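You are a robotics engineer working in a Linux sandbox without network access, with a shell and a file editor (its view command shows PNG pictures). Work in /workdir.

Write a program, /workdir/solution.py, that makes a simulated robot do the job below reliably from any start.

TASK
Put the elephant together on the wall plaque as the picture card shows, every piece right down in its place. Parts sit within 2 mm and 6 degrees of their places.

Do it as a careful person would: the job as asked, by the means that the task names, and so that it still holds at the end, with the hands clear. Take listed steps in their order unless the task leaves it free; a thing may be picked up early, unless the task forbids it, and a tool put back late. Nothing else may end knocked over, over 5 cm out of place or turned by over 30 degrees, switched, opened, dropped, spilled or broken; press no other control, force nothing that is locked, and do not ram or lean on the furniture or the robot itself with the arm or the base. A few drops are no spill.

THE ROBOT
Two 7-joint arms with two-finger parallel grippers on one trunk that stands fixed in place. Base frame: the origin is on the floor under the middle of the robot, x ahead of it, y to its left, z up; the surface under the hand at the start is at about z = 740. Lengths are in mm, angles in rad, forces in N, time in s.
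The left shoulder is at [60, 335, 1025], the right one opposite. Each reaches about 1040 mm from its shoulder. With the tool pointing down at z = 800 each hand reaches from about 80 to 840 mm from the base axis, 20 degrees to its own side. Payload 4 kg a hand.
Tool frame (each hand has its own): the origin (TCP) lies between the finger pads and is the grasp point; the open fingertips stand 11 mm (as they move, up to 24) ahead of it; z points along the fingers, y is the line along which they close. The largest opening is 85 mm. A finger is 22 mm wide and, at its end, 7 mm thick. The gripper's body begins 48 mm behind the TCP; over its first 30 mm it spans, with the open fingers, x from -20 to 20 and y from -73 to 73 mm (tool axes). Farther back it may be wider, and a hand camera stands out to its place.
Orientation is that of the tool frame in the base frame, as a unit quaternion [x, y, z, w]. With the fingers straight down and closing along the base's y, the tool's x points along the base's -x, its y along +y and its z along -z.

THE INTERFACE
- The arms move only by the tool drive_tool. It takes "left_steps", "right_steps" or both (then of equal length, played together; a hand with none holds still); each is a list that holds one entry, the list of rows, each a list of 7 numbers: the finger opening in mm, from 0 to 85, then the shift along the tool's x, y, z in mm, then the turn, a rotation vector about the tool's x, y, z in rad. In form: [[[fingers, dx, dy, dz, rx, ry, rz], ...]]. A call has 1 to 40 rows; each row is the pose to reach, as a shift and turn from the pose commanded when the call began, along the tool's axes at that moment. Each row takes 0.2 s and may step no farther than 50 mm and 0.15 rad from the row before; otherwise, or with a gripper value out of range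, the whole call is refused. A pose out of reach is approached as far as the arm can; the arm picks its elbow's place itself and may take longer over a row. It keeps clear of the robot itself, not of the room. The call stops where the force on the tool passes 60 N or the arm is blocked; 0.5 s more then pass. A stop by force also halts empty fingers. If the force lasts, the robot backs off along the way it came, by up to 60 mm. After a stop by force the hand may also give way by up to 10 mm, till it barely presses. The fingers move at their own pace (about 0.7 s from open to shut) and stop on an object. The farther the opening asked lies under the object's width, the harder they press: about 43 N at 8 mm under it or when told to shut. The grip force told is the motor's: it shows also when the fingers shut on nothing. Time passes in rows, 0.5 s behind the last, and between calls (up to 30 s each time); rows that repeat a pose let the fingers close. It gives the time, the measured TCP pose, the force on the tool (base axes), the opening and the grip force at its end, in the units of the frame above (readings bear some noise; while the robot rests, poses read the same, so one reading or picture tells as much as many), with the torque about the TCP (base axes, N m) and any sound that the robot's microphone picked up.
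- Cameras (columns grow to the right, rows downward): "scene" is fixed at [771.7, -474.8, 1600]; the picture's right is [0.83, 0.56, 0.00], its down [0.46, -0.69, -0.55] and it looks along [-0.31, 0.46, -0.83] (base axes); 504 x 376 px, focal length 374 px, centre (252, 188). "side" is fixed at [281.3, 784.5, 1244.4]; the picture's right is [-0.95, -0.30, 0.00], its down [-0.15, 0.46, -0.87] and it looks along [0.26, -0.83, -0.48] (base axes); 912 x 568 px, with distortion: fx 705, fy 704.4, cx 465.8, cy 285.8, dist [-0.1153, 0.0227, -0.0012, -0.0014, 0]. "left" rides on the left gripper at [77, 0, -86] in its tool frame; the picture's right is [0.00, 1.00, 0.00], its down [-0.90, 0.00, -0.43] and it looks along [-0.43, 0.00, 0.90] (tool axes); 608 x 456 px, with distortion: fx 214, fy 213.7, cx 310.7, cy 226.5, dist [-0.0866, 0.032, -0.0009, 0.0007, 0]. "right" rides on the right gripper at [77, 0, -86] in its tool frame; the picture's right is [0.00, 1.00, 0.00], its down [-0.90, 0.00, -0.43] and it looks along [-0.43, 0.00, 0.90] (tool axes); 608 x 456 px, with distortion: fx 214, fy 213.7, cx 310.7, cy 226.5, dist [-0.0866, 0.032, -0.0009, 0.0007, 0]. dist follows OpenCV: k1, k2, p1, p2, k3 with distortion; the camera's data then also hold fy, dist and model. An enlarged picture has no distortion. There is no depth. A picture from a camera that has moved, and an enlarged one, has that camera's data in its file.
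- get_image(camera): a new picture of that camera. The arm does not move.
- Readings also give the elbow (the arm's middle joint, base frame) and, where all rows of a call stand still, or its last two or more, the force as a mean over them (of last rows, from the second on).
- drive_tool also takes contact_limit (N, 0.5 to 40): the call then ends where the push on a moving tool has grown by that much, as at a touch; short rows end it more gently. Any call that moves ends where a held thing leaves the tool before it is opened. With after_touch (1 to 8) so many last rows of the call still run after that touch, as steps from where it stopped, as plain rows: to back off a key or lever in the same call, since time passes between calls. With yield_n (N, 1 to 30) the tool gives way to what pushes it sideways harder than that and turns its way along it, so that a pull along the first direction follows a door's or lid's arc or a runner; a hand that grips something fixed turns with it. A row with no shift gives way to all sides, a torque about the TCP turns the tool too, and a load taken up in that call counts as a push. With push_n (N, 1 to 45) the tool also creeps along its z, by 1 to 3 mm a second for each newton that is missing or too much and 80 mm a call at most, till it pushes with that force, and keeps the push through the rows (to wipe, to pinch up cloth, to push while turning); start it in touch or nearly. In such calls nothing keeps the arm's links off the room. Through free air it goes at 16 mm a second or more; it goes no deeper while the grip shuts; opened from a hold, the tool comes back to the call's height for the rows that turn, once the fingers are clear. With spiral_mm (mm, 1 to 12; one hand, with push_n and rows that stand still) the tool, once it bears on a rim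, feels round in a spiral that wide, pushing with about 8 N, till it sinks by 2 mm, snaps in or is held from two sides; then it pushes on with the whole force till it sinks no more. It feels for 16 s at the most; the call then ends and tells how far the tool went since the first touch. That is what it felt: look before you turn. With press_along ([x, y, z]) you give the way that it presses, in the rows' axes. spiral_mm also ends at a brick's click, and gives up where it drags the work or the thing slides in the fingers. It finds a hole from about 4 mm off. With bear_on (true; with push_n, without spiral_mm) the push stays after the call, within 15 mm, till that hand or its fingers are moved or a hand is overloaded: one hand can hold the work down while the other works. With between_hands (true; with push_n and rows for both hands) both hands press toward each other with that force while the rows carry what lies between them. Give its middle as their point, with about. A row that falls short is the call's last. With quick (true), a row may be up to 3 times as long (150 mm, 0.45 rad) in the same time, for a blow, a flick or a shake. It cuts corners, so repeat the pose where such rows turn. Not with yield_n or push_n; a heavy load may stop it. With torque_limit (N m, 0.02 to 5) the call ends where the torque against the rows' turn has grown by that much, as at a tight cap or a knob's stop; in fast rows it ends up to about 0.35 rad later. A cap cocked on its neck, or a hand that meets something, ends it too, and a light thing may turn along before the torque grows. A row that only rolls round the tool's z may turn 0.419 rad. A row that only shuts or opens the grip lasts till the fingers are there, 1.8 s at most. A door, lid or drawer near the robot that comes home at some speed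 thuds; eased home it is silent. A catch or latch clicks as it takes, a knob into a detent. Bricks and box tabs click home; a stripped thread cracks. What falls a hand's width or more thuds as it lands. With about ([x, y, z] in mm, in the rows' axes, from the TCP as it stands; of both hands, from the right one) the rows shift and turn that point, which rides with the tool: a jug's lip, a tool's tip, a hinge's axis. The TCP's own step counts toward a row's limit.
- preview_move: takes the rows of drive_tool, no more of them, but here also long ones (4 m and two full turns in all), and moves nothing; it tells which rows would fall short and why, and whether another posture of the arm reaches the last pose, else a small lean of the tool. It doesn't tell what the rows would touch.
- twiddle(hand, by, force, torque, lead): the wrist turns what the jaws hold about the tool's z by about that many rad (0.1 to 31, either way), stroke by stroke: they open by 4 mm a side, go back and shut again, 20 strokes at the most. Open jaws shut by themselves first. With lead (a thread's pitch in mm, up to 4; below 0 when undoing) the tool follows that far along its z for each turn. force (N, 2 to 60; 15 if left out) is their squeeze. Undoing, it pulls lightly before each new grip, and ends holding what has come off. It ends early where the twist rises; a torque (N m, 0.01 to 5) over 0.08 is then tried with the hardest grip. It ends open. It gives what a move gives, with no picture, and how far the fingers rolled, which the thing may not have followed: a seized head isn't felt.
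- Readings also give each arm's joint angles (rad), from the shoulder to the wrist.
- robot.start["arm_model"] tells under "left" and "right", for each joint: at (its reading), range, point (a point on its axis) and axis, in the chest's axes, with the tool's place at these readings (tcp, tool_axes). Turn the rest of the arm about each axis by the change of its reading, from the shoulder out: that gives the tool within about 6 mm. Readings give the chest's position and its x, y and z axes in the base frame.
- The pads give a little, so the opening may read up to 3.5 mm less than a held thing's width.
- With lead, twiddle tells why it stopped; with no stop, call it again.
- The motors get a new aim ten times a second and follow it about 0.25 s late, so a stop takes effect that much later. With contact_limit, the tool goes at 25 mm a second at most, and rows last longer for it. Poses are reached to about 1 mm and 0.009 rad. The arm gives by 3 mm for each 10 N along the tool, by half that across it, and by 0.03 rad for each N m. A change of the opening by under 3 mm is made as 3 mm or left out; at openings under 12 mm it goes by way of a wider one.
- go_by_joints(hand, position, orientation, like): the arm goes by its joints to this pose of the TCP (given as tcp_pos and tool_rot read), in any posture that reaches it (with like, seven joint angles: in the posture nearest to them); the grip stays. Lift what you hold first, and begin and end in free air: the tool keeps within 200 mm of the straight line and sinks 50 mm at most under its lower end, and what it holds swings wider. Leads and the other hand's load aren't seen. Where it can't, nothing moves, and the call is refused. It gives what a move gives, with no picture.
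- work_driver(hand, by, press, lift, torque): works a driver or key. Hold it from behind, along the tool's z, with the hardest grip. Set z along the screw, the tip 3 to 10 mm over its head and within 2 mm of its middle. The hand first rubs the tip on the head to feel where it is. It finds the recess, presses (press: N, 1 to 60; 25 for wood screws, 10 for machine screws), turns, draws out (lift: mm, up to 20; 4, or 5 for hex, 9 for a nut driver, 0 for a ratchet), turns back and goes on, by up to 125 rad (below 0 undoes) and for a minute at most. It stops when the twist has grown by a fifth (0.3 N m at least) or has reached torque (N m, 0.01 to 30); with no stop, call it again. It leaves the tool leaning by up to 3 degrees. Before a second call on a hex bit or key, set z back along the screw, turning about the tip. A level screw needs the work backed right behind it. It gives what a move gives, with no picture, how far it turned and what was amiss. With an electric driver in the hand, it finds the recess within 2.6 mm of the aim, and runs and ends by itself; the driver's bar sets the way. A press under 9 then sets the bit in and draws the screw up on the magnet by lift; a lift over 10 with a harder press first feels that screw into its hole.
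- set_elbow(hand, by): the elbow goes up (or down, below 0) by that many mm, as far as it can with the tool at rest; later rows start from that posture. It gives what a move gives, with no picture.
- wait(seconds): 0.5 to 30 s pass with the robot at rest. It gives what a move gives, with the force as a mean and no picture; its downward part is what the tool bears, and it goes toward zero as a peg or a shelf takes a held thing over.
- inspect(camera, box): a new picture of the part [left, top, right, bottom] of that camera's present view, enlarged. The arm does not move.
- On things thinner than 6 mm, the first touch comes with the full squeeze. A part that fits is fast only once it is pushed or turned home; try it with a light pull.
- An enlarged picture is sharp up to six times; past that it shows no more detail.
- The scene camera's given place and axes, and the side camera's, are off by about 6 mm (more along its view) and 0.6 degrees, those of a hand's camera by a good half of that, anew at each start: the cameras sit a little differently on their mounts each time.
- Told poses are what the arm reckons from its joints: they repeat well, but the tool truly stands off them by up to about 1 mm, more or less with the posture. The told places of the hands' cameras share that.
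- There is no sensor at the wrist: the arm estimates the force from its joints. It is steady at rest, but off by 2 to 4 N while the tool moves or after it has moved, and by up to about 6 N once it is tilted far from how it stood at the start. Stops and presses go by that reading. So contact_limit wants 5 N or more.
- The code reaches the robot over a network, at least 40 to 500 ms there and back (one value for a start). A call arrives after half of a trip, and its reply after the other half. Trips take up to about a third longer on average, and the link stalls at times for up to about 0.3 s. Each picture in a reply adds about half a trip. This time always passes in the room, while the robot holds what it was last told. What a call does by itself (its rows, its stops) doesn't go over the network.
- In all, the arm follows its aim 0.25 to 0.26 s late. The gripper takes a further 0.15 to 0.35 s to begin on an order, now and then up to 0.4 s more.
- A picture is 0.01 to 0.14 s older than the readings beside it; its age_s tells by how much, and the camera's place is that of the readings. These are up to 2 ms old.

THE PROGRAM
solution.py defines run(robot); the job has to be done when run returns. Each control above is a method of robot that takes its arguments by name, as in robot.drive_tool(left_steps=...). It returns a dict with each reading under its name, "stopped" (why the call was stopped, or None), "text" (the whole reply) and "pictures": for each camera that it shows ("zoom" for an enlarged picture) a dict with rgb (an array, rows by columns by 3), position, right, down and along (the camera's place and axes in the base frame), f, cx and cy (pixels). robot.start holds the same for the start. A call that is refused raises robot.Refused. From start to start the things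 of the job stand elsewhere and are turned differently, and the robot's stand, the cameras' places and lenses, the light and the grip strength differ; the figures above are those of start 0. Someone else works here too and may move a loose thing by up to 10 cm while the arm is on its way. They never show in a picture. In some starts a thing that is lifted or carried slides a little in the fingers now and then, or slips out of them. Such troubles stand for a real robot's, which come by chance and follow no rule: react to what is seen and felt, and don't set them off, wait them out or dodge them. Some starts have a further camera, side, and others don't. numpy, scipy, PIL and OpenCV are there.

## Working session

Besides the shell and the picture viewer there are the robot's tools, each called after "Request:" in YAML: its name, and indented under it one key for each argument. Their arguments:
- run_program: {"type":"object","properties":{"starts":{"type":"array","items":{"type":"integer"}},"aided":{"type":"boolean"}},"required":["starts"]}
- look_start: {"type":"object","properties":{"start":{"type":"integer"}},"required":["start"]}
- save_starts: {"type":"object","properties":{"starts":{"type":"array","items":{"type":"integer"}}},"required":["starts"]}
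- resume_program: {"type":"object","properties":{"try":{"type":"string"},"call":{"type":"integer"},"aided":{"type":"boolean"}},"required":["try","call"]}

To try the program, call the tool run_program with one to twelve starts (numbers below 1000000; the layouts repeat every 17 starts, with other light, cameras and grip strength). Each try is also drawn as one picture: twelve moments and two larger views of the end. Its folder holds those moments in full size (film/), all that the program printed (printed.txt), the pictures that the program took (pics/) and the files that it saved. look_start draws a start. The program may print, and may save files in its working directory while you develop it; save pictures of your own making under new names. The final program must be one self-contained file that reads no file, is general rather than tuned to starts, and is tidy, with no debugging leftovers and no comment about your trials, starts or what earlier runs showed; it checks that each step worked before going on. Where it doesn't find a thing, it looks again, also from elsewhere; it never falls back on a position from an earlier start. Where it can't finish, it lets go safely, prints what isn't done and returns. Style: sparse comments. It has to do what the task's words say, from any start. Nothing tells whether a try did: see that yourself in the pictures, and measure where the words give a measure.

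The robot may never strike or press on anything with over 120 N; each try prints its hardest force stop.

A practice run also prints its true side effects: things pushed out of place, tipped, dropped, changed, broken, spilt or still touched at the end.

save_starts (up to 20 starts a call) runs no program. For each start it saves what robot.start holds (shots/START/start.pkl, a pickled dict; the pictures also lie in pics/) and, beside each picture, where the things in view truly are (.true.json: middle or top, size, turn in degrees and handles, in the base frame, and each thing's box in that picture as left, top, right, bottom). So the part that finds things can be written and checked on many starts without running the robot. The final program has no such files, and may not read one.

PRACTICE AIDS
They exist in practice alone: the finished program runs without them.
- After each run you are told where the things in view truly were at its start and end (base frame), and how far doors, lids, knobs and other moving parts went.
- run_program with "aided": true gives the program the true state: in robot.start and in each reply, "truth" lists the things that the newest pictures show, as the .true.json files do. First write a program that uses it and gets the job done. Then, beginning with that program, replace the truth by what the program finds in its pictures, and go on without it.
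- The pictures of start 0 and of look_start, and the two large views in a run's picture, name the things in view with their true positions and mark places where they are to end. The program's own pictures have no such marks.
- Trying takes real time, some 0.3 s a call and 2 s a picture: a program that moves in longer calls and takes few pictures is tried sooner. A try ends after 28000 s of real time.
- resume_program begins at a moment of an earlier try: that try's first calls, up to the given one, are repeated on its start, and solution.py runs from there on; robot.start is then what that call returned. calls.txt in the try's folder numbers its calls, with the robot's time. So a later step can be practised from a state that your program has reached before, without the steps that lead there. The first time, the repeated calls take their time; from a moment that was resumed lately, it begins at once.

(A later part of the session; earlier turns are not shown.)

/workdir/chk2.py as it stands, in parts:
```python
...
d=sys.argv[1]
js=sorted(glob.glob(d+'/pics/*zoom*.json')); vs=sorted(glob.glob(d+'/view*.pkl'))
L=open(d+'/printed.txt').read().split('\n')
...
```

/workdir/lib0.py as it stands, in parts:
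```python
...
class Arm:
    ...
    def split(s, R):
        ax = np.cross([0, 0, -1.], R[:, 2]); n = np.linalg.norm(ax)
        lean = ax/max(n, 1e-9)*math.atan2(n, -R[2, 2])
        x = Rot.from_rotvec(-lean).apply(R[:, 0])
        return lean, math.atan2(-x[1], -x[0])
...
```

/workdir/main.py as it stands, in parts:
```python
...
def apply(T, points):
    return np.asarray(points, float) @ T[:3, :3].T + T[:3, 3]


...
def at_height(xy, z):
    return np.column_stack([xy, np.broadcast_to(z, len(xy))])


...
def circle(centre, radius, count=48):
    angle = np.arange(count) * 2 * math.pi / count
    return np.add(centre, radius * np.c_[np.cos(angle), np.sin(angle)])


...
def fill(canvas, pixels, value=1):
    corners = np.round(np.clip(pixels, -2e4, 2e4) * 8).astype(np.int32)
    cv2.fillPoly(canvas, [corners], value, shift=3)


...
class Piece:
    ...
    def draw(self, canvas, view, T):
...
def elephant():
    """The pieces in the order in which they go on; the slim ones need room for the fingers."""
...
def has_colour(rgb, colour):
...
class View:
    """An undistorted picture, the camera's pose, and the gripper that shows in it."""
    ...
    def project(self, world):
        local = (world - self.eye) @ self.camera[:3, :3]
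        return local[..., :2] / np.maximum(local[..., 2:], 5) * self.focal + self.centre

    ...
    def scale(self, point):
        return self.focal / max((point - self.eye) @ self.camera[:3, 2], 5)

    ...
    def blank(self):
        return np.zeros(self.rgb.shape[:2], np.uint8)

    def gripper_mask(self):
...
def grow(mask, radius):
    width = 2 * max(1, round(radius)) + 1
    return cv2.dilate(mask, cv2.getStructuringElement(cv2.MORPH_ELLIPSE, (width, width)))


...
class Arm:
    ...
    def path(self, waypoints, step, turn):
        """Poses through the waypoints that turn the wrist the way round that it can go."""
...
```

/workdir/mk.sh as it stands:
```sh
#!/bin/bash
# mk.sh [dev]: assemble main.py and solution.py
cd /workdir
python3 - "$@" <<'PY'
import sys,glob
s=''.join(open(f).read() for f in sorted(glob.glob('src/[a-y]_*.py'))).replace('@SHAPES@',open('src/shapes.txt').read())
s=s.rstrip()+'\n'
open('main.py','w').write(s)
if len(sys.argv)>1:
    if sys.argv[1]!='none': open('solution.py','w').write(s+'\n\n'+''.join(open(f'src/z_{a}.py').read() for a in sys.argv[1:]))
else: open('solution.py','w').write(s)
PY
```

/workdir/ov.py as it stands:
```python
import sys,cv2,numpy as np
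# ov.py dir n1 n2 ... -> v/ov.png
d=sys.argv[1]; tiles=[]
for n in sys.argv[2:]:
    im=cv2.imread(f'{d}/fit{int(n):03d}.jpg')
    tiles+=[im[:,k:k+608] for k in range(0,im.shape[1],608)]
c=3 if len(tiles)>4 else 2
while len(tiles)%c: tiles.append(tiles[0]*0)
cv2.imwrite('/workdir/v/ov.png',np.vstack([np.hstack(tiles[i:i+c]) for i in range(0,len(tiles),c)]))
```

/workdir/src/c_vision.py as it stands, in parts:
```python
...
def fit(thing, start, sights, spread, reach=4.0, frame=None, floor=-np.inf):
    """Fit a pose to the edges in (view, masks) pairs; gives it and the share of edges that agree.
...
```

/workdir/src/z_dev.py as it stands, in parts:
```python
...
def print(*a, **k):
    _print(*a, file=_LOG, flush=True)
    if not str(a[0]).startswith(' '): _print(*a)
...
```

View /workdir/v/ov1.png

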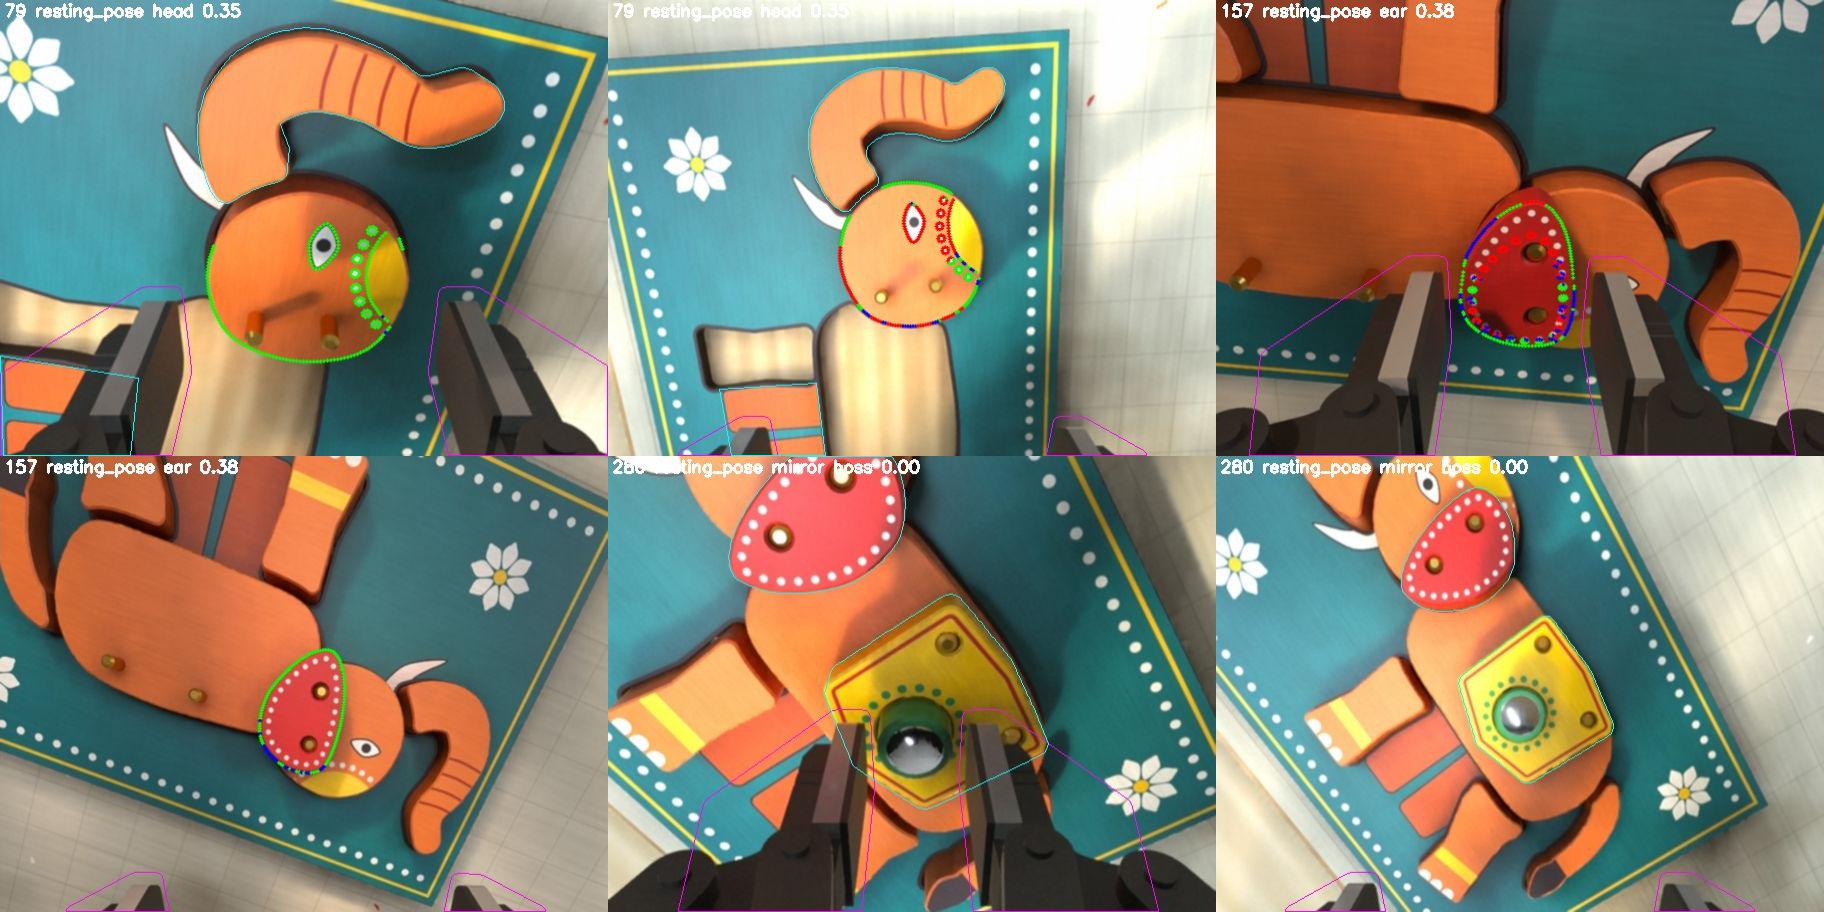

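```bash
cd /workdir && python3 build4.py | tail -2; cat > colstat.py <<'E'
import sys,glob,pickle
exec(open('main.py').read())
P=elephant(); S={k:[] for k in ('orange','orange wall','red','red wall','yellow','yellow wall','green','green wall','teal','pocket','board','table')}
def load(f):
    s=pickle.load(open(f,'rb')); rgb=cv2.GaussianBlur(cv2.imdecode(s['rgb'],1).astype(np.float32),(0,0),.7)
    return s,View(rgb,s['focal'],s['centre'],s['camera'],s['tool'],s['opening'])
rng=np.random.default_rng(0)
for d in sys.argv[1:]:
  for f in sorted(glob.glob(d+'/view*.pkl'))[9:]:
    s,v=load(f)
    if s['board'] is None: continue
    poses={p.name:(s['tool']@s['grip'] if s['held']==p.name else s['pieces'][p.name][0]) for p in P}
    if any(T is None for T in poses.values()): continue
    g=v.gripper_mask(); sil={}
    for p in P:
        m=v.blank(); p.draw(m,v,poses[p.name]); sil[p.name]=m
    def take(k,m):
        px=v.rgb[m>0]
        if len(px)>20: S[k].append(px[rng.integers(0,len(px),20)])
    allp=np.max(list(sil.values()),0)
    for p in P:
        T=poses[p.name]; sc=v.scale(T[:3,3])
        if sc<2.3 or not (s['pieces'][p.name][1] or s['held']==p.name): continue
        top=v.blank(); fill(top,v.project(apply(T,at_height(p.outline,p.height))))
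        hide=g.copy()
        for o in P:
            if o is not p and poses[o.name][2,3]>T[2,3]-1: hide|=sil[o.name]
        wall=(1-grow(1-sil[p.name],sc*1.2))&(1-grow(top,sc*1.2))&(1-grow(hide,sc*2))
        if s['held']==p.name or p.base: take(p.colour+' wall',wall)
        for k,m in p.paint: fill(top,v.project(apply(T,at_height(m,p.height))),0)
        for m in p.pegs: fill(top,v.project(apply(T,at_height(m,p.height))),0); fill(top,v.project(apply(T,at_height(m,p.height+9))),0)
        take(p.colour,(1-grow(1-top,sc*(0.8 if p.round else 2.5)))&(1-grow(hide,sc*2)))
    free=1-grow(allp|g,8); pl=s['plaque']
    m=v.blank(); fill(m,v.project(apply(pl,at_height(np.array([(-60,-65),(-30,-65),(-30,-20),(-60,-20)]),0)))); take('teal',m&free)
    m=v.blank(); fill(m,v.project(apply(pl,at_height(circle((23,16),20),-6)))); take('pocket',m&free)
    for x in(-1,1):
        m=v.blank(); fill(m,v.project(apply(s['board'],at_height(np.array([(150*x,-90),(320*x,-90),(320*x,190),(150*x,190)]),-12)))); take('board',m&free)
    m=v.blank(); fill(m,v.project(apply(s['board'],at_height(np.array([(-300,-130),(300,-130),(300,-200),(-300,-200)]),-20)))); take('table',m&free)
S={k:np.vstack(v) for k,v in S.items() if v}; pickle.dump(S,open('colstat.pkl','wb'))
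COL={'orange':(255,120,0),'orange wall':(150,70,0),'red':(255,0,60),'red wall':(130,0,60),'yellow':(220,200,0),'yellow wall':(140,130,0),'green':(0,220,0),'green wall':(0,110,0),'teal':(0,150,200),'pocket':(200,0,220),'board':(120,120,120),'table':(0,0,255)}
ims=[]
for lo,hi in((0,70),(70,215),(215,256)):
    im=np.full((620,620,3),255,np.uint8)
    for t in np.arange(-1,2.1,.25):
        c=(0,0,0) if t==0 else (215,215,215); q=int(200+t*200); cv2.line(im,(q,0),(q,619),c); q=int(470-t*200); cv2.line(im,(0,q),(619,q),c)
    for k,px in S.items():
        px=px[(px.max(1)>=lo)&(px.max(1)<hi)][:4000]; l=np.log(px+8); a,b=l[:,0]-l[:,1],l[:,1]-l[:,2]
        im[(470-b*200).astype(int).clip(0,619),(200+a*200).astype(int).clip(0,619)]=COL[k]
    cv2.putText(im,f'{lo}-{hi}',(5,20),0,.6,(0,0,0)); ims.append(im)
cv2.imwrite('v/col.png',np.hstack(ims)[...,::-1])
for k,px in S.items(): print(k,len(px),{c:round(float(has_colour(px,c).mean()),3) for c in('orange','red','yellow','green','teal')})
E
./mk.sh none; python3 colstat.py runs/010_*; grep -n -B9 -A3 "slipped" runs/010_start5/printed.txt | grep -E "  c[0-9]|slipped" | cut -c1-170
```

```text
[(-124.81, -25), (-121.05, 31), (-119.62, -30), (-90.06, 29), (-85.94, -28), (0.62, -17), (2.23, 18), (22.37, -17), (28.22, 19), (48.05, -20), (76.17, -16), (119.62, 27), (121.08, -27), (124.89, 18)]
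[(84.49, 20), (-84.62, 30), (-86.3, -36)]
orange 19200 {'orange': 0.927, 'red': 0.0, 'yellow': 0.0, 'green': 0.0, 'teal': 0.0}
orange wall 3300 {'orange': 0.988, 'red': 0.0, 'yellow': 0.0, 'green': 0.0, 'teal': 0.0}
red 2020 {'orange': 1.0, 'red': 1.0, 'yellow': 0.0, 'green': 0.0, 'teal': 0.0}
red wall 1720 {'orange': 0.999, 'red': 0.594, 'yellow': 0.0, 'green': 0.0, 'teal': 0.0}
yellow 1720 {'orange': 0.099, 'red': 0.031, 'yellow': 0.883, 'green': 0.0, 'teal': 0.0}
yellow wall 1400 {'orange': 0.008, 'red': 0.004, 'yellow': 0.98, 'green': 0.0, 'teal': 0.0}
green 740 {'orange': 0.007, 'red': 0.0, 'yellow': 0.0, 'green': 0.827, 'teal': 0.005}
green wall 720 {'orange': 0.0, 'red': 0.0, 'yellow': 0.51, 'green': 0.95, 'teal': 0.0}
teal 6520 {'orange': 0.0, 'red': 0.0, 'yellow': 0.0, 'green': 0.0, 'teal': 0.968}
pocket 1920 {'orange': 0.0, 'red': 0.0, 'yellow': 0.0, 'green': 0.0, 'teal': 0.0}
board 11020 {'orange': 0.001, 'red': 0.0, 'yellow': 0.001, 'green': 0.0, 'teal': 0.003}
table 5020 {'orange': 0.0, 'red': 0.0, 'yellow': 0.0, 'green': 0.0, 'teal': 0.003}
267-  c143 t275.6 right move<travel n6  at [ 498.8 -134.2  806.9] miss [-0.8  0.2 -0.4] [-0.2 -0.  -0. ] w1.8 j7 0.9 o76/76.4 F[-1.7, 0.1, 1.5]
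271-  c145 t277.6 right move<take n4  at [ 499.1 -134.1  798.9] miss [-0.4  0.3  0.3] [-0.2 -0.   0.1] w1.8 j7 0.8 o76/76.4 F[-1.2, -0.2, 1.1]
272-  c146 t279.7 right lower<take n7 [7.0] at [ 499.2 -134.5  776.1] miss [-0.3 -0.1 -0.5] [-0.2 -0.   0.1] w1.8 j7 0.8 o76/76.4 F[-0.9, -0.6, 1.8]
273-  c147 t282.0 right set_fingers<take n5  at [ 499.4 -134.5  776.6] miss [-0.  -0.1  0.1] [-0.1 -0.   0.1] w1.8 j7 0.8 o45/53.6 F[-0.9, -0.7, 1.8]
274-  c148 t283.5 right move<rise n6  at [ 499.8 -134.3  822.3] miss [0.4 0.2 0.9] [ 0.3  0.  -0. ] w1.8 j7 0.9 o45/43.5 F[-0.9, -0.2, -0.7] stopped in row 5 (right hand)
275:head: it slipped out of the fingers; looking again
276-  c149 t284.8 right set_fingers<recover n3  at [ 499.7 -134.3  822.1] miss [-0.1  0.  -0.2] [ 0. -0. -0.] w1.8 j7 0.9 o52/51.7 F[-0.8, -0.3, -0.6]
277-  c150 t286.3 right move<rise n4  at [ 499.7 -134.3  822.1] miss [0. 0. 0.] [ 0. -0. -0.] w1.8 j7 0.9 o52/51.7 F[-0.8, -0.3, -0.6]
278-  c151 t288.4 right move<travel n7  at [ 498.6 -192.4  920.5] miss [0.2 0.2 0.5] [0.1 0.2 0.2] w1.8 j7 1.0 o85/85.3 F[-1.3, -0.8, 0.3]
336-  c181 t334.4 left move<take n4  at [516.  317.3 797.9] miss [-0.7 -0.1 -0.1] [-0.  -0.1 -0.1] w2.3 j7 0.9 o80/80.4 F[-0.5, -0.8, 1.4]
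337-  c182 t336.5 left lower<take n7 [7.0] at [516.3 317.1 775.6] miss [-0.4 -0.3 -0.4] [-0.2 -0.1 -0.1] w2.3 j7 0.9 o80/80.4 F[1.2, -0.6, 0.7]
338-  c183 t338.6 left set_fingers<take n5  at [516.6 317.2 775.7] miss [-0.  -0.1 -0.2] [-0.1 -0.  -0.1] w2.3 j7 0.9 o49/58.4 F[1.5, -1.0, 0.6]
339-  c184 t340.5 left move<rise n6  at [516.4 317.4 819.7] miss [-0.2  0.2 -0.5] [-0.  0. -0.] w2.3 j7 0.9 o49/58.4 F[0.2, -0.3, -2.1]
343-  c186 t343.2 left move<travel n24  at [553.  196.  819.8] miss [-52.5 178.5  -0.4] [ 0.3 -0.  82.8] w3.5 j7 -0.2 o49/50.0 F[-0.2, 0.7, -1.4] stopped in row 9 (left h
344:body: it slipped out of the fingers; looking again
345-  c187 t344.9 left set_fingers<recover n3  at [552.7 195.9 819.6] miss [-0.3 -0.1 -0.2] [-0. -0. -0.] w3.5 j7 -0.2 o58/58.0 F[0.1, 0.4, -0.9]
346-  c188 t346.4 left move<rise n4  at [552.7 195.9 819.6] miss [0. 0. 0.] [-0. -0. -0.] w3.5 j7 -0.2 o58/58.0 F[0.0, 0.3, -0.8]
347-  c189 t348.6 left move<travel n7  at [495.3 189.1 919.9] miss [ 0.2  0.2 -0.2] [-0.   0.2 -0. ] w3.7 j7 -0.4 o85/85.3 F[0.7, 0.2, 0.3]
425-  c229 t403.6 left move<travel n6  at [661.1 285.8 815. ] miss [-0.5  0.3  0.3] [0.2 0.1 0.1] w1.4 j7 1.6 o46/46.3 F[1.3, 1.1, -0.7]
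429-  c231 t405.6 left move<take n4  at [661.1 285.7 803.1] miss [-0.4  0.2  0.2] [ 0.2 -0.  -0.1] w1.5 j7 1.6 o46/46.3 F[2.3, 0.3, 0.0]
430-  c232 t407.7 left lower<take n7 [7.0] at [661.8 285.6 780.7] miss [ 0.3  0.1 -0.2] [ 0.2 -0.  -0.1] w1.5 j7 1.6 o46/46.3 F[1.1, -0.7, -0.1]
431-  c233 t410.0 left set_fingers<take n5  at [661.7 285.5 780.7] miss [ 0.1 -0.1 -0.2] [ 0.1 -0.  -0.1] w1.5 j7 1.6 o15/23.9 F[1.2, -0.8, 0.0]
432-  c234 t411.3 left move<rise n6  at [662.  285.6 824.8] miss [ 0.3  0.1 -0.1] [ 0.1  0.1 -0. ] w1.5 j7 1.6 o15/14.8 F[1.4, -0.3, -1.7] stopped in row 5 (left hand): t
433:front leg: it slipped out of the fingers; looking again
434-  c235 t412.8 left set_fingers<recover n3  at [662.  285.4 825. ] miss [ 0.  -0.2  0.2] [-0.   0.   0.2] w1.4 j7 1.6 o23/22.8 F[1.4, -0.2, -1.7]
435-  c236 t414.4 left move<rise n4  at [662.  285.4 825. ] miss [0. 0. 0.] [ 0. -0. -0.] w1.4 j7 1.6 o23/22.8 F[1.4, -0.2, -1.7]
436-  c237 t416.5 left move<travel n7  at [658.7 344.  919.9] miss [ 0.2  0.2 -0.2] [-0.1 -0.2  0. ] w1.5 j7 1.6 o85/85.3 F[1.4, 0.2, -0.5]
582-  c316 t536.8 right move<take n4  at [ 669.7 -234.   792.3] miss [ 0.  -0.1 -0.6] [ 0.1 -0.2 -0.1] w2.8 j7 0.1 o74/74.3 F[-1.2, -0.1, 0.3]
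583-  c317 t538.9 right lower<take n7 [7.0] at [ 669.6 -233.9  770.9] miss [-0.1  0.   0. ] [ 0.1 -0.2 -0.1] w2.8 j7 0.1 o74/74.3 F[-0.4, 0.2, 1.8]
584-  c318 t541.2 right set_fingers<take n5  at [ 669.8 -234.   771.4] miss [ 0.1 -0.1  0.5] [ 0.  -0.2 -0.2] w2.8 j7 0.1 o43/51.7 F[-0.6, -0.4, 1.7]
585-  c319 t543.1 right move<rise n6  at [ 670.3 -233.9  816.5] miss [0.5 0.1 0.1] [-0. -0.  0.] w2.8 j7 0.1 o43/51.7 F[-0.9, 0.4, 0.5]
589-  c321 t545.6 right move<travel n12  at [633.3 -80.1 816. ] miss [ 22.1 -95.2  -0.1] [ -0.1  -0.3 -11.9] w3.3 j7 -0.4 o43/40.5 F[-1.6, -0.5, 0.7] stopped in row 6 (ri
590:saddle cloth: it slipped out of the fingers; looking again
591-  c322 t547.1 right set_fingers<recover n3  at [633.7 -80.4 816.2] miss [ 0.4 -0.3  0.2] [-0.   0.1  0. ] w3.3 j7 -0.4 o48/48.0 F[-1.4, -0.4, 0.4]
592-  c323 t548.6 right move<rise n4  at [633.7 -80.4 816.2] miss [0. 0. 0.] [0. 0. 0.] w3.3 j7 -0.4 o48/48.0 F[-1.5, -0.3, 0.3]
593-  c324 t550.7 right move<travel n7  at [576.2 -93.2 919.5] miss [-0.1 -0.6 -0.5] [0.2 0.1 0.1] w3.4 j7 -0.5 o85/85.3 F[0.0, 0.3, -1.6]
656-  c354 t586.8 right move<take n5  at [ 761.6 -210.8  807.4] miss [0.3 0.1 0. ] [-0.1 -0.   0.1] w2.6 j7 0.3 o42/42.4 F[-1.5, 0.7, 0.2]
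657-  c355 t588.9 right lower<take n7 [7.0] at [ 761.4 -211.3  785.2] miss [ 0.1 -0.4 -0.2] [-0.1 -0.   0.1] w2.6 j7 0.3 o42/42.4 F[-0.6, 0.3, 0.9]
658-  c356 t591.2 right set_fingers<take n5  at [ 761.4 -211.3  785.2] miss [ 0.  -0.3 -0.1] [-0.1 -0.   0.1] w2.6 j7 0.3 o11/19.6 F[-0.6, 0.5, 0.9]
659-  c357 t593.1 right move<rise n6  at [ 761.6 -211.   830.3] miss [0.2 0.3 0.3] [-0. -0.  0.] w2.6 j7 0.3 o11/19.6 F[-1.1, 0.4, -0.1]
663-  c359 t595.3 right move<travel n12  at [670.1 -85.  830.5] miss [ 70.2 -97.8   0.2] [ 0.1 -0.1 -0. ] w2.8 j7 0.0 o11/10.4 F[-2.2, 0.7, 0.5] stopped in row 6 (right h
664:mirror boss: it slipped out of the fingers; looking again
665-  c360 t597.0 right set_fingers<recover n3  at [670.3 -85.1 830.5] miss [ 0.2 -0.1  0. ] [ 0.1 -0.1  0. ] w2.8 j7 0.0 o18/18.3 F[-0.4, 0.5, 0.3]
666-  c361 t598.5 right move<rise n4  at [670.3 -85.1 830.5] miss [0. 0. 0.] [-0.  0.  0.] w2.8 j7 0.0 o18/18.3 F[-0.5, 0.5, 0.3]
667-  c362 t600.4 right move<travel n6  at [ 623.9 -120.5  920.2] miss [-0.   0.1  0.2] [0.2 0.  0.1] w2.8 j7 0.0 o85/85.3 F[-1.6, 0.1, 0.3]
```

View /workdir/v/col.png

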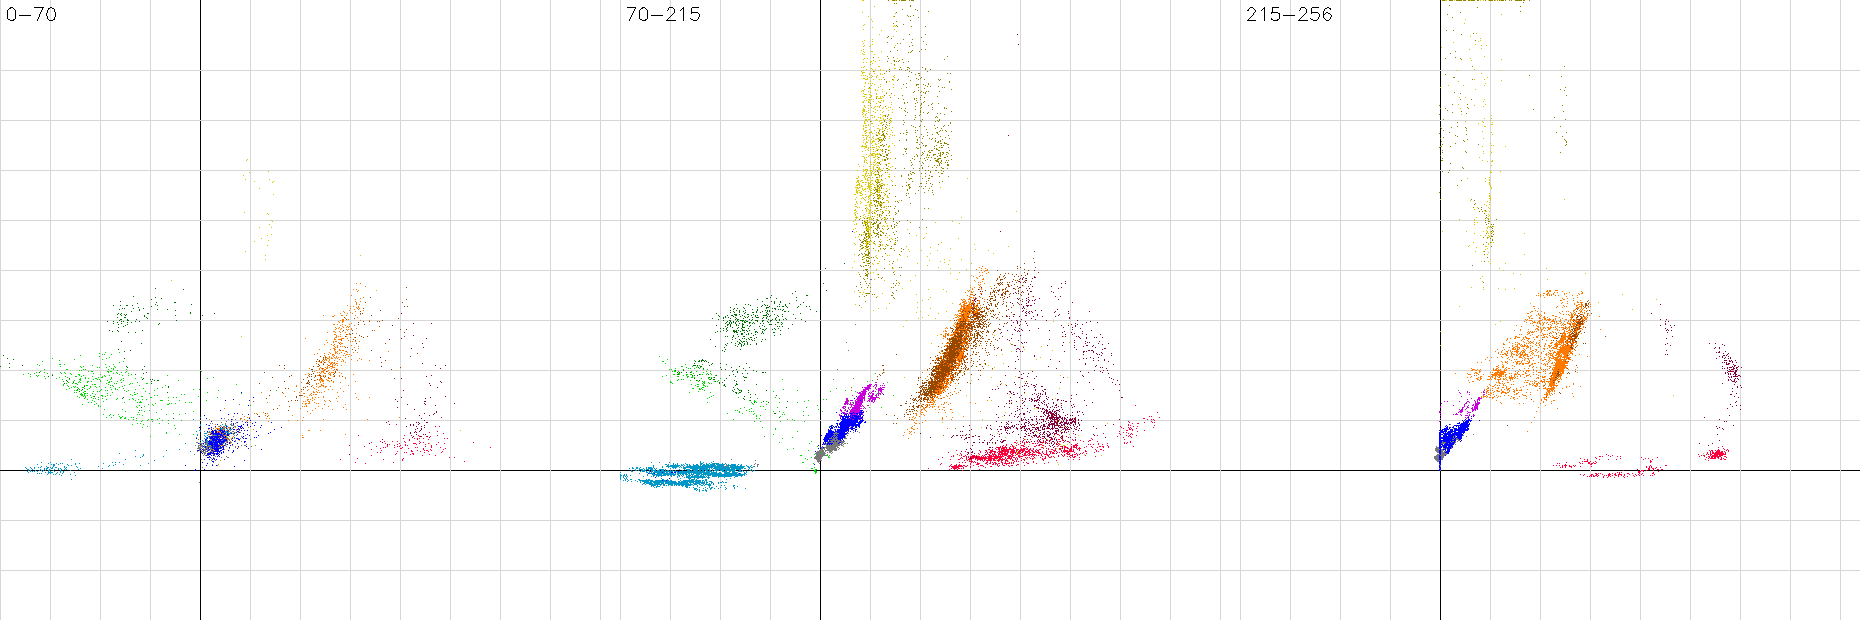

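```bash
cd /workdir && grep -n -B22 "does not sit" runs/010_start1/printed.txt | grep -v "  pic" | cut -c1-200; echo; grep -n -A8 -B6 "press<insert" runs/010_start4/printed.txt | grep -v "  pic" | head -14| cut -c1-200; echo;  grep -n -B40 "fit280 " runs/010_start0/printed.txt | grep -v "  pic" | cut -c1-190; python3 ov.py runs/010_start1 254 256 259 260 263 264
```

```text
705-  c380 t567.6 right move<travel n12  at [604.6  14.3 829.3] miss [ 0.2 -0.4  0.3] [ 0.1  0.  -0.1] w2.6 j7 0.4 o11/20.0 F[0.1, -1.0, -0.5]
707-   fit256 track_plaque plaque pics [142] share 1.00 -> [591.2  39.9 760. ] yaw -89.9 tilt 0.0 d [0.06 0.18 0.22] [ 0.02 -0.04 -0.04]
709-   fit257 see_grip mirror boss pics [143] share 0.73 -> [604.6  14.1 793.1] yaw 17.5 tilt 0.1 d [-0.1   0.08  0.05] [ 0.02 -0.03  0.01]
710-   fit258 see_grip mirror boss pics [143] share 0.70 -> [604.3  13.5 791.3] yaw 17.7 tilt 3.0 d [-0.51 -0.45 -1.76] [ 2.48 -1.62  0.26]
711-  c383 t569.6 right move<insert n4  at [604.2  14.2 821.4] miss [-0.5 -0.4  0.2] [0.1 0.1 0. ] w2.6 j7 0.4 o11/20.0 F[-0.1, 0.2, 0.3]
713-   fit259 track_plaque plaque pics [144] share 1.00 -> [591.4  39.9 760.1] yaw -89.9 tilt 0.1 d [0.05 0.18 0.36] [ 0.03 -0.07 -0.01]
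715-   fit260 see_grip mirror boss pics [145] share 0.64 -> [604.3  14.  785.1] yaw 17.5 tilt 0.1 d [ 0.06 -0.04 -0.06] [-0.02  0.03 -0.  ]
716-   fit261 see_grip mirror boss pics [145] share 0.74 -> [603.4  11.8 779.7] yaw 17.8 tilt 6.1 d [-1.4  -1.91 -5.47] [ 4.45 -3.99  0.45]
717-  c386 t572.4 right lower<insert n8 [7.0] at [607.   20.5 817.5] miss [-0.3 -0.3  8.1] [-0.  -0.1  0.1] w2.6 j7 0.4 o11/20.0 F[-0.5, -0.2, 1.8] stopped in row 8 (right hand): the force on the tool
718-  c387 t575.5 right press<insert n12 [15] at [608.4  21.9 817.2] miss [ 1.4  1.4 -0.3] [-0.1  0.4  0. ] w2.6 j7 0.4 o11/20.0 F[-4.0, -3.0, 15.7]
719-  c388 t576.9 right move<insert n4  at [608.4  22.2 820.7] miss [  0.    0.3 -10.5] [ 0.  -0.3 -0. ] w2.6 j7 0.4 o11/20.0 F[-0.5, -0.3, 0.4]
720-  c389 t578.4 right move<insert n4  at [608.1  21.4 831. ] miss [-0.3 -0.5 -0.2] [ 0.2  0.4 -0.1] w2.6 j7 0.4 o11/20.0 F[0.3, -0.1, -0.6]
721-  c390 t579.8 right move<insert n4  at [607.3  20.3 826.1] miss [-0.  -0.5 -0.3] [0.  0.  0.1] w2.6 j7 0.4 o11/20.0 F[0.2, -0.7, -0.1]
723-   fit262 track_plaque plaque pics [146] share 1.00 -> [591.2  39.9 759.9] yaw -89.9 tilt 0.0 d [ 0.01 -0.19  0.08] [ 0.04 -0.03  0.03]
725-   fit263 see_grip mirror boss pics [147] share 0.47 -> [604.9  13.7 784.9] yaw 17.8 tilt 0.1 d [ 0.08 -0.08 -0.  ] [-0.01  0.    0.01]
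726-   fit264 see_grip mirror boss pics [147] share 0.45 -> [602.9   9.6 784. ] yaw 17.5 tilt 8.7 d [-3.06 -3.38 -0.92] [-6.    6.21 -0.03]
727:mirror boss: it does not sit in the fingers as it should; looking again

324-   fit110 track_plaque plaque pics [60] share 0.87 -> [589.7 140.4 759.8] yaw -90.2 tilt 0.0 d [-0.18 -0.08  0.26] [-0.03 -0.   -0.05]
326-   fit111 see_grip body pics [61] share 0.99 -> [604.9 118.3 763.7] yaw -89.9 tilt 0.2 d [-0.01  0.    0.12] [ 0.06 -0.03  0.02]
327-   fit112 see_grip body pics [61] share 0.99 -> [605.  118.3 763.7] yaw -90.0 tilt 0.8 d [-0.04  0.07  0.14] [ 0.63  0.18 -0.04]
328-  c174 t267.1 left lower<insert n5 [7.0] at [606.3 118.5 790.9] miss [0.5 0.3 7.5] [-0.3 -0.  -0.3] w5.1 j7 -1.7 o49/58.5 F[-0.7, 0.9, -0.1] stopped in row 5 (left hand): the force on the tool cha
329:  c175 t270.1 left press<insert n12 [15] at [606.5 117.8 782.6] miss [ 0.2 -0.7 -8.3] [0.2 0.  0. ] w5.1 j7 -1.7 o49/58.5 F[-6.0, 3.8, 13.0]
330-  c176 t272.0 left set_fingers<let_go n3  at [606.5 117.7 782.7] miss [ 0.  -0.1  0.1] [0.1 0.1 0.2] w5.1 j7 -1.7 o64/64.5 F[-0.5, 1.8, 0.2]
331-  c177 t273.6 left move<rise n5  at [606.  118.4 803.4] miss [-0.5  0.7 -7.6] [0. 0. 0.] w5.1 j7 -1.7 o64/64.5 F[-0.3, 2.7, 0.1]
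332-  c178 t275.0 left move<rise n4  at [607.  118.1 810.5] miss [ 0.5  0.4 -0.5] [ 0.  -0.  -0.2] w5.1 j7 -1.7 o64/64.5 F[-0.9, 2.7, -0.2]
334-   fit113 track_plaque plaque pics [62] share 1.00 -> [590.2 140.3 759.8] yaw -90.2 tilt 0.0 d [0.17 0.43 0.21] [-0.02 -0.    0.02]
335-  c180 t277.1 left move<travel n6  at [590.1  60.8 823. ] miss [-0.1 -0.  -0.7] [0.  0.2 0.1] w5.0 j7 -1.7 o85/85.2 F[-0.3, 0.5, 0.6]
337-   fit114 track_plaque plaque pics [63] share 1.00 -> [590.1 140.2 759.6] yaw -90.1 tilt 0.0 d [ 0.07 -0.06  0.06] [-0.01 -0.01  0.04]
--
368-   fit126 track_plaque plaque pics [69] share 1.00 -> [590.  139.7 759.6] yaw -90.1 tilt 0.0 d [ 0.   -0.14  0.09] [-0.01 -0.01 -0.01]
370-   fit127 see_grip front leg pics [70] share 1.00 -> [550.7 150.5 763.4] yaw -90.0 tilt 0.3 d [-0.02  0.02 -0.01] [0.02 0.03 0.04]

728-   fit264 resting_pose mirror boss pics [154] share 0.98 -> [ 511.2 -115.5  746.8] yaw 7.2 tilt 0.0 d [-0.43  0.1  -0.32] [-0.    0.   -0.06]
729-   cand mirror boss [(0.8, [512.0, -115.0])]
730-   fit265 resting_pose mirror boss pics [154] share 0.99 -> [ 510.1 -115.8  746.9] yaw -1.5 tilt 3.8 d [-1.46 -0.47 -0.65] [-1.01  3.62 -1.42]
731-   fit266 resting_pose mirror boss pics [154] share 0.98 -> [ 511.2 -115.5  746.7] yaw -1.4 tilt 0.0 d [ 0.49  0.14 -0.15] [-0.    0.    0.03]
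732- spot_pieces mirror boss: [ 511.2 -115.5  746.7] yaw -1.4 tilt 0.0 cpu 0.1
733- plan mirror boss right cost 1.3 gcost 0 w 20.0 open 42 pitch 0 target [604.  16. 808.] cpu 0.1
734-   preview every row is in reach
735-  c392 t545.4 right move<travel n6  at [ 510.5 -115.5  814.9] miss [-0.7  0.  -0. ] [ 0.1 -0.1 -0.2] w2.6 j7 0.1 o42/41.5 F[-1.8, 0.7, 0.9]
737-   fit267 resting_pose mirror boss pics [154, 155] share 0.73 -> [ 511.3 -115.   748.2] yaw -0.8 tilt 1.6 d [0.06 0.55 1.45] [ 1.57 -0.31  0.57]
738-   fit268 resting_pose mirror boss pics [154, 155] share 0.73 -> [ 511.2 -115.5  747.7] yaw -3.2 tilt 0.0 d [-0.06 -0.24 -0.46] [ 0.    0.   -2.35]
739-  c394 t547.0 right move<take n4  at [ 511.2 -115.3  806.6] miss [0.  0.2 0.5] [-0.  0. -0.] w2.6 j7 0.1 o42/41.5 F[-0.9, 0.5, 0.9]
740-  c395 t549.0 right lower<take n7 [7.0] at [ 510.9 -115.3  783.8] miss [-0.3  0.2 -0.3] [-0.   0.  -0.1] w2.6 j7 0.0 o42/41.5 F[-0.9, 1.5, 0.2]
741-  c396 t551.2 right set_fingers<take n5  at [ 510.9 -115.2  783.8] miss [-0.2  0.2 -0.2] [-0.   0.  -0.1] w2.6 j7 0.0 o11/19.7 F[-1.0, 1.5, 0.3]
742-  c397 t553.0 right move<rise n6  at [ 511.  -114.9  828.7] miss [0.1 0.3 0.1] [ 0.  0. -0.] w2.6 j7 0.1 o11/19.7 F[-0.9, 1.4, 1.0]
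744-   fit269 see_grip mirror boss pics [156] share 1.00 -> [ 510.6 -115.5  792.5] yaw -0.8 tilt 0.2 d [-0.68 -0.35 -0.17] [-0.18  0.16  2.36]
745-   fit270 see_grip mirror boss pics [156] share 1.00 -> [ 510.5 -115.5  792.9] yaw -3.2 tilt 2.9 d [-0.7  -0.38  0.31] [-2.5   1.48  0.03]
746-  c399 t555.5 right move<travel n9  at [604.6  15.9 828.7] miss [ 0.3 -0.9 -0.1] [ 0.  -0.2 -0. ] w2.7 j7 0.1 o11/19.7 F[-0.7, 2.1, -1.5]
748-   fit271 track_plaque plaque pics [157] share 0.99 -> [589.8  42.1 759.7] yaw -89.8 tilt 0.0 d [-0.1  -0.03  0.18] [0.03 0.03 0.01]
750-   fit272 see_grip mirror boss pics [158] share 0.81 -> [604.2  15.5 792.5] yaw -0.8 tilt 0.2 d [0.03 0.14 0.08] [ 0.03 -0.03  0.  ]
751-   fit273 see_grip mirror boss pics [158] share 0.76 -> [604.5  15.8 793.7] yaw -0.8 tilt 2.5 d [0.29 0.51 1.26] [-1.93  1.17  0.02]
752-  c402 t557.3 right move<insert n4  at [604.2  17.  821.3] miss [-0.   0.2  0.4] [ 0.  -0.2 -0. ] w2.7 j7 0.1 o11/19.7 F[-1.7, 1.4, 0.5]
754-   fit274 track_plaque plaque pics [159] share 1.00 -> [589.5  42.1 760. ] yaw -89.8 tilt 0.0 d [-0.07 -0.21  0.43] [ 0.01  0.01 -0.02]
756-   fit275 see_grip mirror boss pics [160] share 0.67 -> [603.8  16.6 785.2] yaw -0.8 tilt 0.2 d [0.02 0.06 0.04] [ 0.02 -0.02  0.  ]
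757-   fit276 see_grip mirror boss pics [160] share 0.67 -> [603.9  16.7 785. ] yaw -1.0 tilt 1.7 d [ 0.1   0.17 -0.11] [ 1.59 -1.02 -0.13]
758-  c405 t559.5 right lower<insert n6 [7.0] at [604.2  16.8 806.7] miss [ 0.2 -0.   2.6] [-0.  -0.1 -0. ] w2.7 j7 0.1 o11/19.7 F[-2.6, 1.0, 6.2]
759-  c406 t561.5 right set_fingers<let_go n3  at [604.1  16.7 806.7] miss [-0.1 -0.1  0. ] [ 0.  0. -0.] w2.7 j7 0.1 o26/25.7 F[-1.4, 1.8, 1.3]
760-  c407 t562.9 right move<rise n4  at [603.9  16.7 813.9] miss [-0.2  0.  -2.7] [ 0.  0. -0.] w2.7 j7 0.1 o26/25.7 F[-2.0, 0.5, 0.5]
761-  c408 t564.3 right move<rise n4  at [604.8  17.1 816.5] miss [ 0.7  0.4 -0.1] [ 0.  0. -0.] w2.7 j7 0.1 o26/25.7 F[-1.9, 0.9, 0.5]
763-   fit277 track_plaque plaque pics [161] share 1.00 -> [589.7  42.1 759.7] yaw -89.8 tilt 0.0 d [-0.02  0.16  0.19] [0.01 0.01 0.01]
764-  c410 t566.2 right move<travel n5  at [571.6 -32.2 845. ] miss [-0.4  0.2 -0.2] [-0.   0.1 -0.1] w2.6 j7 0.1 o85/85.2 F[-2.1, 0.7, 0.0]
766-   fit278 track_plaque plaque pics [162] share 1.00 -> [589.5  41.9 759.8] yaw -89.8 tilt 0.0 d [ 0.2  -0.25  0.25] [-0.04  0.    0.  ]
767-   fit279 resting_pose mirror boss pics [161, 162] share 0.00 -> [603.6  16.4 770.8] yaw -0.8 tilt 0.0 d [ 0. -0.  0.] [ 0.  0. -0.]
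768:   fit280 resting_pose mirror boss pics [161, 162] share 0.00 -> [603.6  16.4 770.8] yaw -0.8 tilt 0.0 d [0. 0. 0.] [ 0.  0. -0.]
```

View /workdir/v/ov.png

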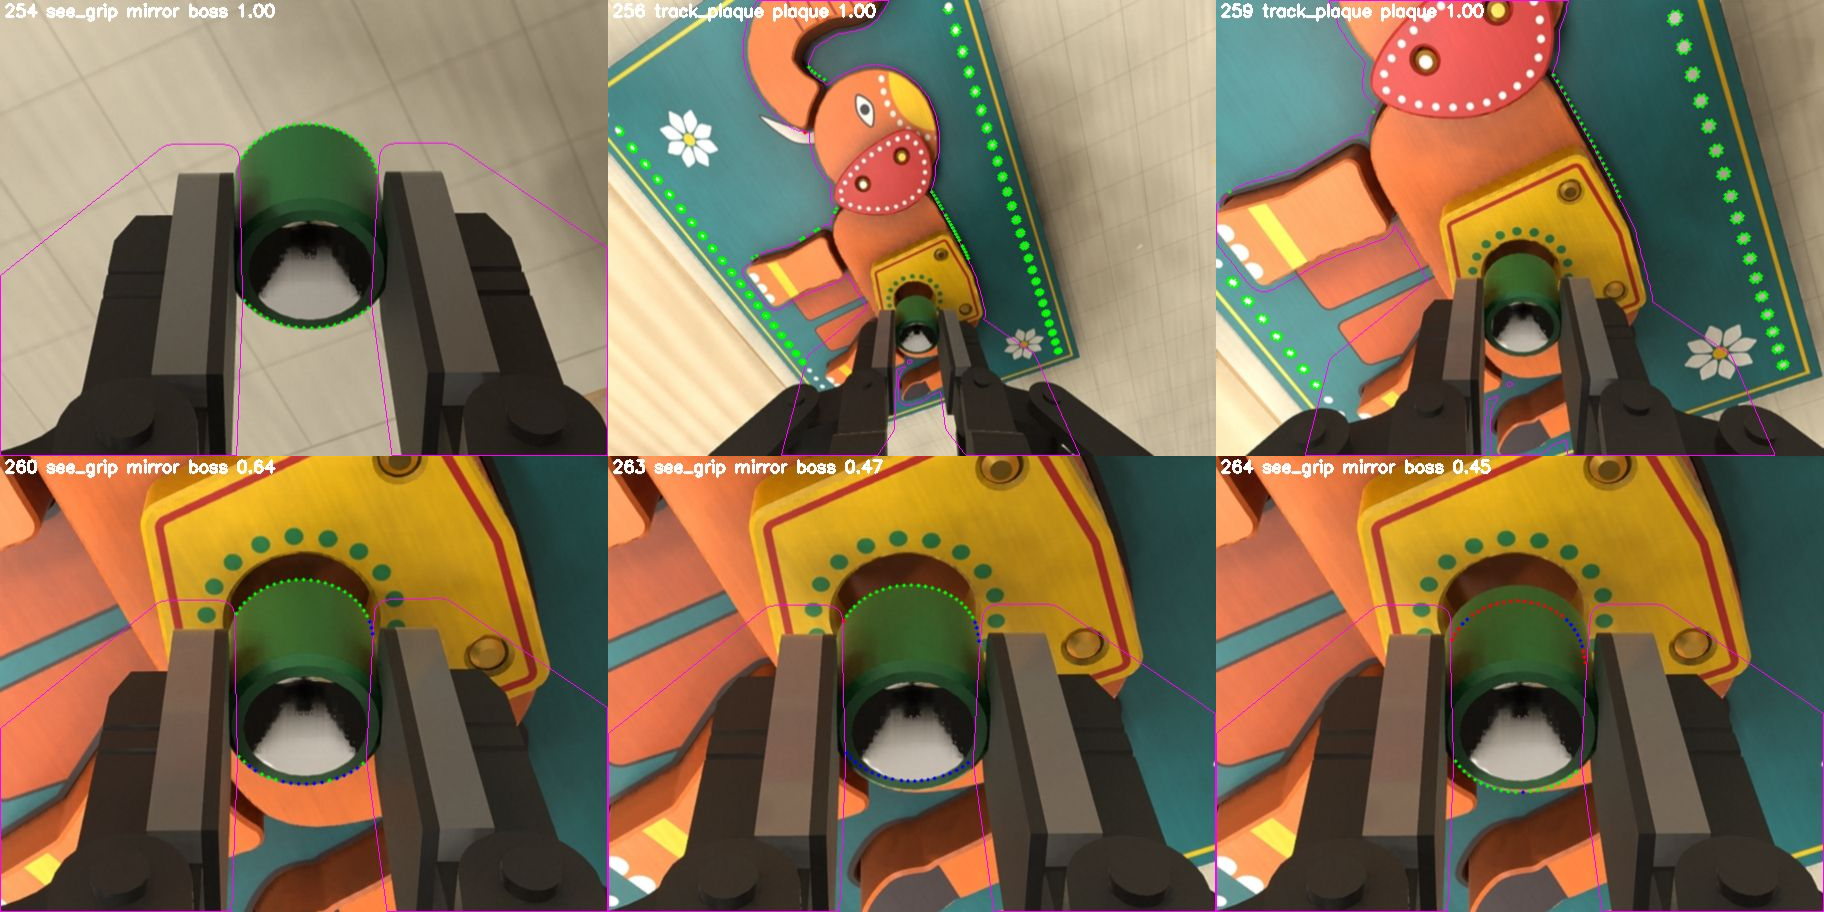

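```bash
cd /workdir && cat > grips.py <<'E'
import sys,re,os,numpy as np
np.set_printoptions(suppress=True,precision=1,linewidth=200)
for d in sys.argv[1:]:
    L=open(d+('/log.txt' if os.path.exists(d+'/log.txt') else '/printed.txt')).read().split('\n'); F=[]
    for l in L:
        m=re.match(r'   fit(\d+) see_grip (.*?) pics \[(\d+)\] share (\S+) .* d \[(.*?)\] \[(.*?)\]',l)
        if m: F.append((int(m.group(1)),m.group(2),float(m.group(4)),np.array(m.group(5).split(),float),np.array(m.group(6).split(),float)))
    for a,b in zip(F[::2],F[1::2]):
        if np.abs(b[3]).max()>1.3 or np.abs(b[4]).max()>3.5 or a[2]<.7: print(d[-8:],*a,'|',*b[2:])
E
python3 grips.py runs/010_*
```

```text
0_start0 42 tail 0.67 [0.  0.1 0.1] [ 0.  -0.  -0.1] | 0.61 [-0.6 -0.4 -0.6] [-0.   0.1 -1.4]
0_start0 90 head 0.96 [-5.2 -3.3 -0.2] [ 0.5 -0.9  1.2] | 0.96 [-5.1 -3.3 -0.2] [ 0.6 -1.4  1.2]
0_start0 134 hind leg 0.96 [-0.  -0.3 -0.7] [-0.3 -0.1  0.2] | 0.95 [ 0.3 -0.8 -1.4] [-0.9 -0.7  0.1]
0_start0 150 ear 0.89 [-0.5  4.2 -0.1] [-1.1 -0.3  0.8] | 0.35 [-1.4  7.3 -1.9] [-7.7 -2.2 -0.7]
0_start0 153 ear 0.88 [ 0.1 -0.1  0.1] [-0.1 -0.1  0.1] | 0.3 [-0.8  1.6  0.1] [-7.4 -2.  -3.2]
0_start0 176 saddle cloth 0.8 [-0.2  0.2 -1.7] [-2.9  0.3 -0.1] | 0.79 [-0.2  0.3 -1.9] [-2.8  0.3 -0.1]
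0_start0 237 saddle cloth 0.99 [-0.  0. -0.] [ 0.1 -0.  -0. ] | 0.79 [-0.1 -0.1 -1.6] [-3.3  0.2  0.2]
0_start0 249 mirror boss 0.88 [ 0.2 -0.9 -0.2] [-0.1  0.3 -3.5] | 0.93 [-0.3 -1.4 -1. ] [-1.8  0.7  0. ]
0_start0 252 mirror boss 0.57 [-0.1  0.1  0.1] [ 0. -0.  0.] | 0.56 [-1.2 -1.7 -2.6] [-3.8  3.4  0. ]
0_start0 255 mirror boss 0.53 [ 0.1  0.  -0. ] [-0. -0. -0.] | 0.68 [-1.7 -2.2 -5.3] [ 0.8 -1.4 -0.1]
0_start0 261 mirror boss 0.64 [-0.1 -0.1  0.1] [ 0. -0.  0.] | 0.78 [2.6 4.2 3.5] [ 16.8 -13.8   0.2]
0_start0 275 mirror boss 0.67 [0.  0.1 0. ] [ 0. -0.  0.] | 0.67 [ 0.1  0.2 -0.1] [ 1.6 -1.  -0.1]
0_start1 257 mirror boss 0.73 [-0.1  0.1  0.1] [ 0. -0.  0.] | 0.7 [-0.5 -0.5 -1.8] [ 2.5 -1.6  0.3]
0_start1 260 mirror boss 0.64 [ 0.1 -0.  -0.1] [-0.  0. -0.] | 0.74 [-1.4 -1.9 -5.5] [ 4.5 -4.   0.5]
0_start1 263 mirror boss 0.47 [ 0.1 -0.1 -0. ] [-0.  0.  0.] | 0.45 [-3.1 -3.4 -0.9] [-6.   6.2 -0. ]
0_start2 157 saddle cloth 0.99 [ 0. -0.  0.] [-0.1  0.  -0.1] | 0.82 [-0.  -0.3 -1.2] [-3.7  0.1 -0. ]
0_start2 160 saddle cloth 1.0 [0. 0. 0.] [ 0.1 -0.   0.1] | 0.82 [-0.  -0.2 -1.3] [-3.6  0.1  0.2]
0_start2 172 mirror boss 0.83 [-0.3 -0.1 -0.2] [-0.1  0.  -4.3] | 0.88 [-1.  -0.8 -1.7] [ 0.7 -0.6  0.1]
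0_start2 178 mirror boss 0.8 [-0.  0.  0.] [ 0. -0.  0.] | 0.81 [-1.5 -1.7 -5. ] [ 3.7 -3.1  1. ]
0_start3 102 front leg 0.99 [-0.2 -2.5 -0. ] [0.  0.  0.1] | 1.0 [-0.2 -2.5  0.1] [0.2 0.2 0.1]
0_start3 165 mirror boss 0.91 [-0.   0.2 -0.2] [0.2 0.5 8. ] | 0.86 [-0.5 -0.3 -0.3] [-2.8  3.9 -0.1]
0_start3 168 mirror boss 0.7 [ 0.1 -0.2  0. ] [ 0.  0. -0.] | 0.19 [-3.9 -3.9 -1.5] [-12.4  16.9  -0.2]
0_start3 171 mirror boss 0.77 [-0.   0.1  0.1] [ 0. -0. -0.] | 0.78 [0.2 0.5 1.3] [-1.3  2.7 -0.1]
0_start4 108 body 0.68 [-0.1 -0.9 -0.7] [ 0.2  1.1 -0.4] | 0.99 [ 2.1  0.  -4.6] [-0.1 -2.  -0.4]
0_start4 121 front leg 1.0 [ 1.3 -0.1  0.7] [ 0.6 -0.7 -0.2] | 1.0 [ 1.3 -0.2  0.8] [ 0.6 -0.7 -0.2]
0_start4 170 saddle cloth 0.72 [-0.  -0.1 -1.3] [-2.7  0.1  0.1] | 0.74 [-0.1 -1.8  0.8] [-5.2  0.2  0.2]
0_start4 183 saddle cloth 1.0 [-0.1  0.6 -2.4] [ 7.1 -0.   0.1] | 0.68 [-0.2  1.1 -3.1] [10.7  0.1  0.1]
0_start4 210 mirror boss 0.77 [-0. -0. -0.] [-0.  0. -0.] | 0.45 [-2.3 -2.8 -3.1] [-5.5  4.5  0.2]
0_start4 213 mirror boss 0.65 [ 0.1 -0.  -0.1] [-0.   0.1 -0. ] | 0.24 [ 0.4  0.7 -0. ] [ 0.8 -0.6  0. ]
0_start5 75 trunk 0.7 [ 0.9  0.4 -0.2] [0.  0.1 0.9] | 1.0 [ 0.3  0.1 -2.7] [ 2.5 -0.4  0. ]
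0_start5 204 saddle cloth 0.27 [ 0.2 -1.8 -0.1] [-0.   0.   0.1] | 1.0 [-0.   4.7 -0.1] [-2.1  0.1  0.2]
0_start5 244 mirror boss 0.95 [ 0.1 -0.2 -0.2] [0.  0.3 4.7] | 0.91 [-0.3 -1.  -2. ] [ 1.9 -0.8  0.1]
0_start5 247 mirror boss 0.8 [-0.   0.   0.1] [ 0. -0.  0.] | 0.53 [-1.5 -1.8 -3. ] [-4.9  2.4 -0.7]
0_start5 250 mirror boss 0.73 [0.  0.1 0.1] [ 0. -0.  0.] | 0.76 [-0.6 -0.9 -3.3] [ 5.  -3.8  0. ]
```

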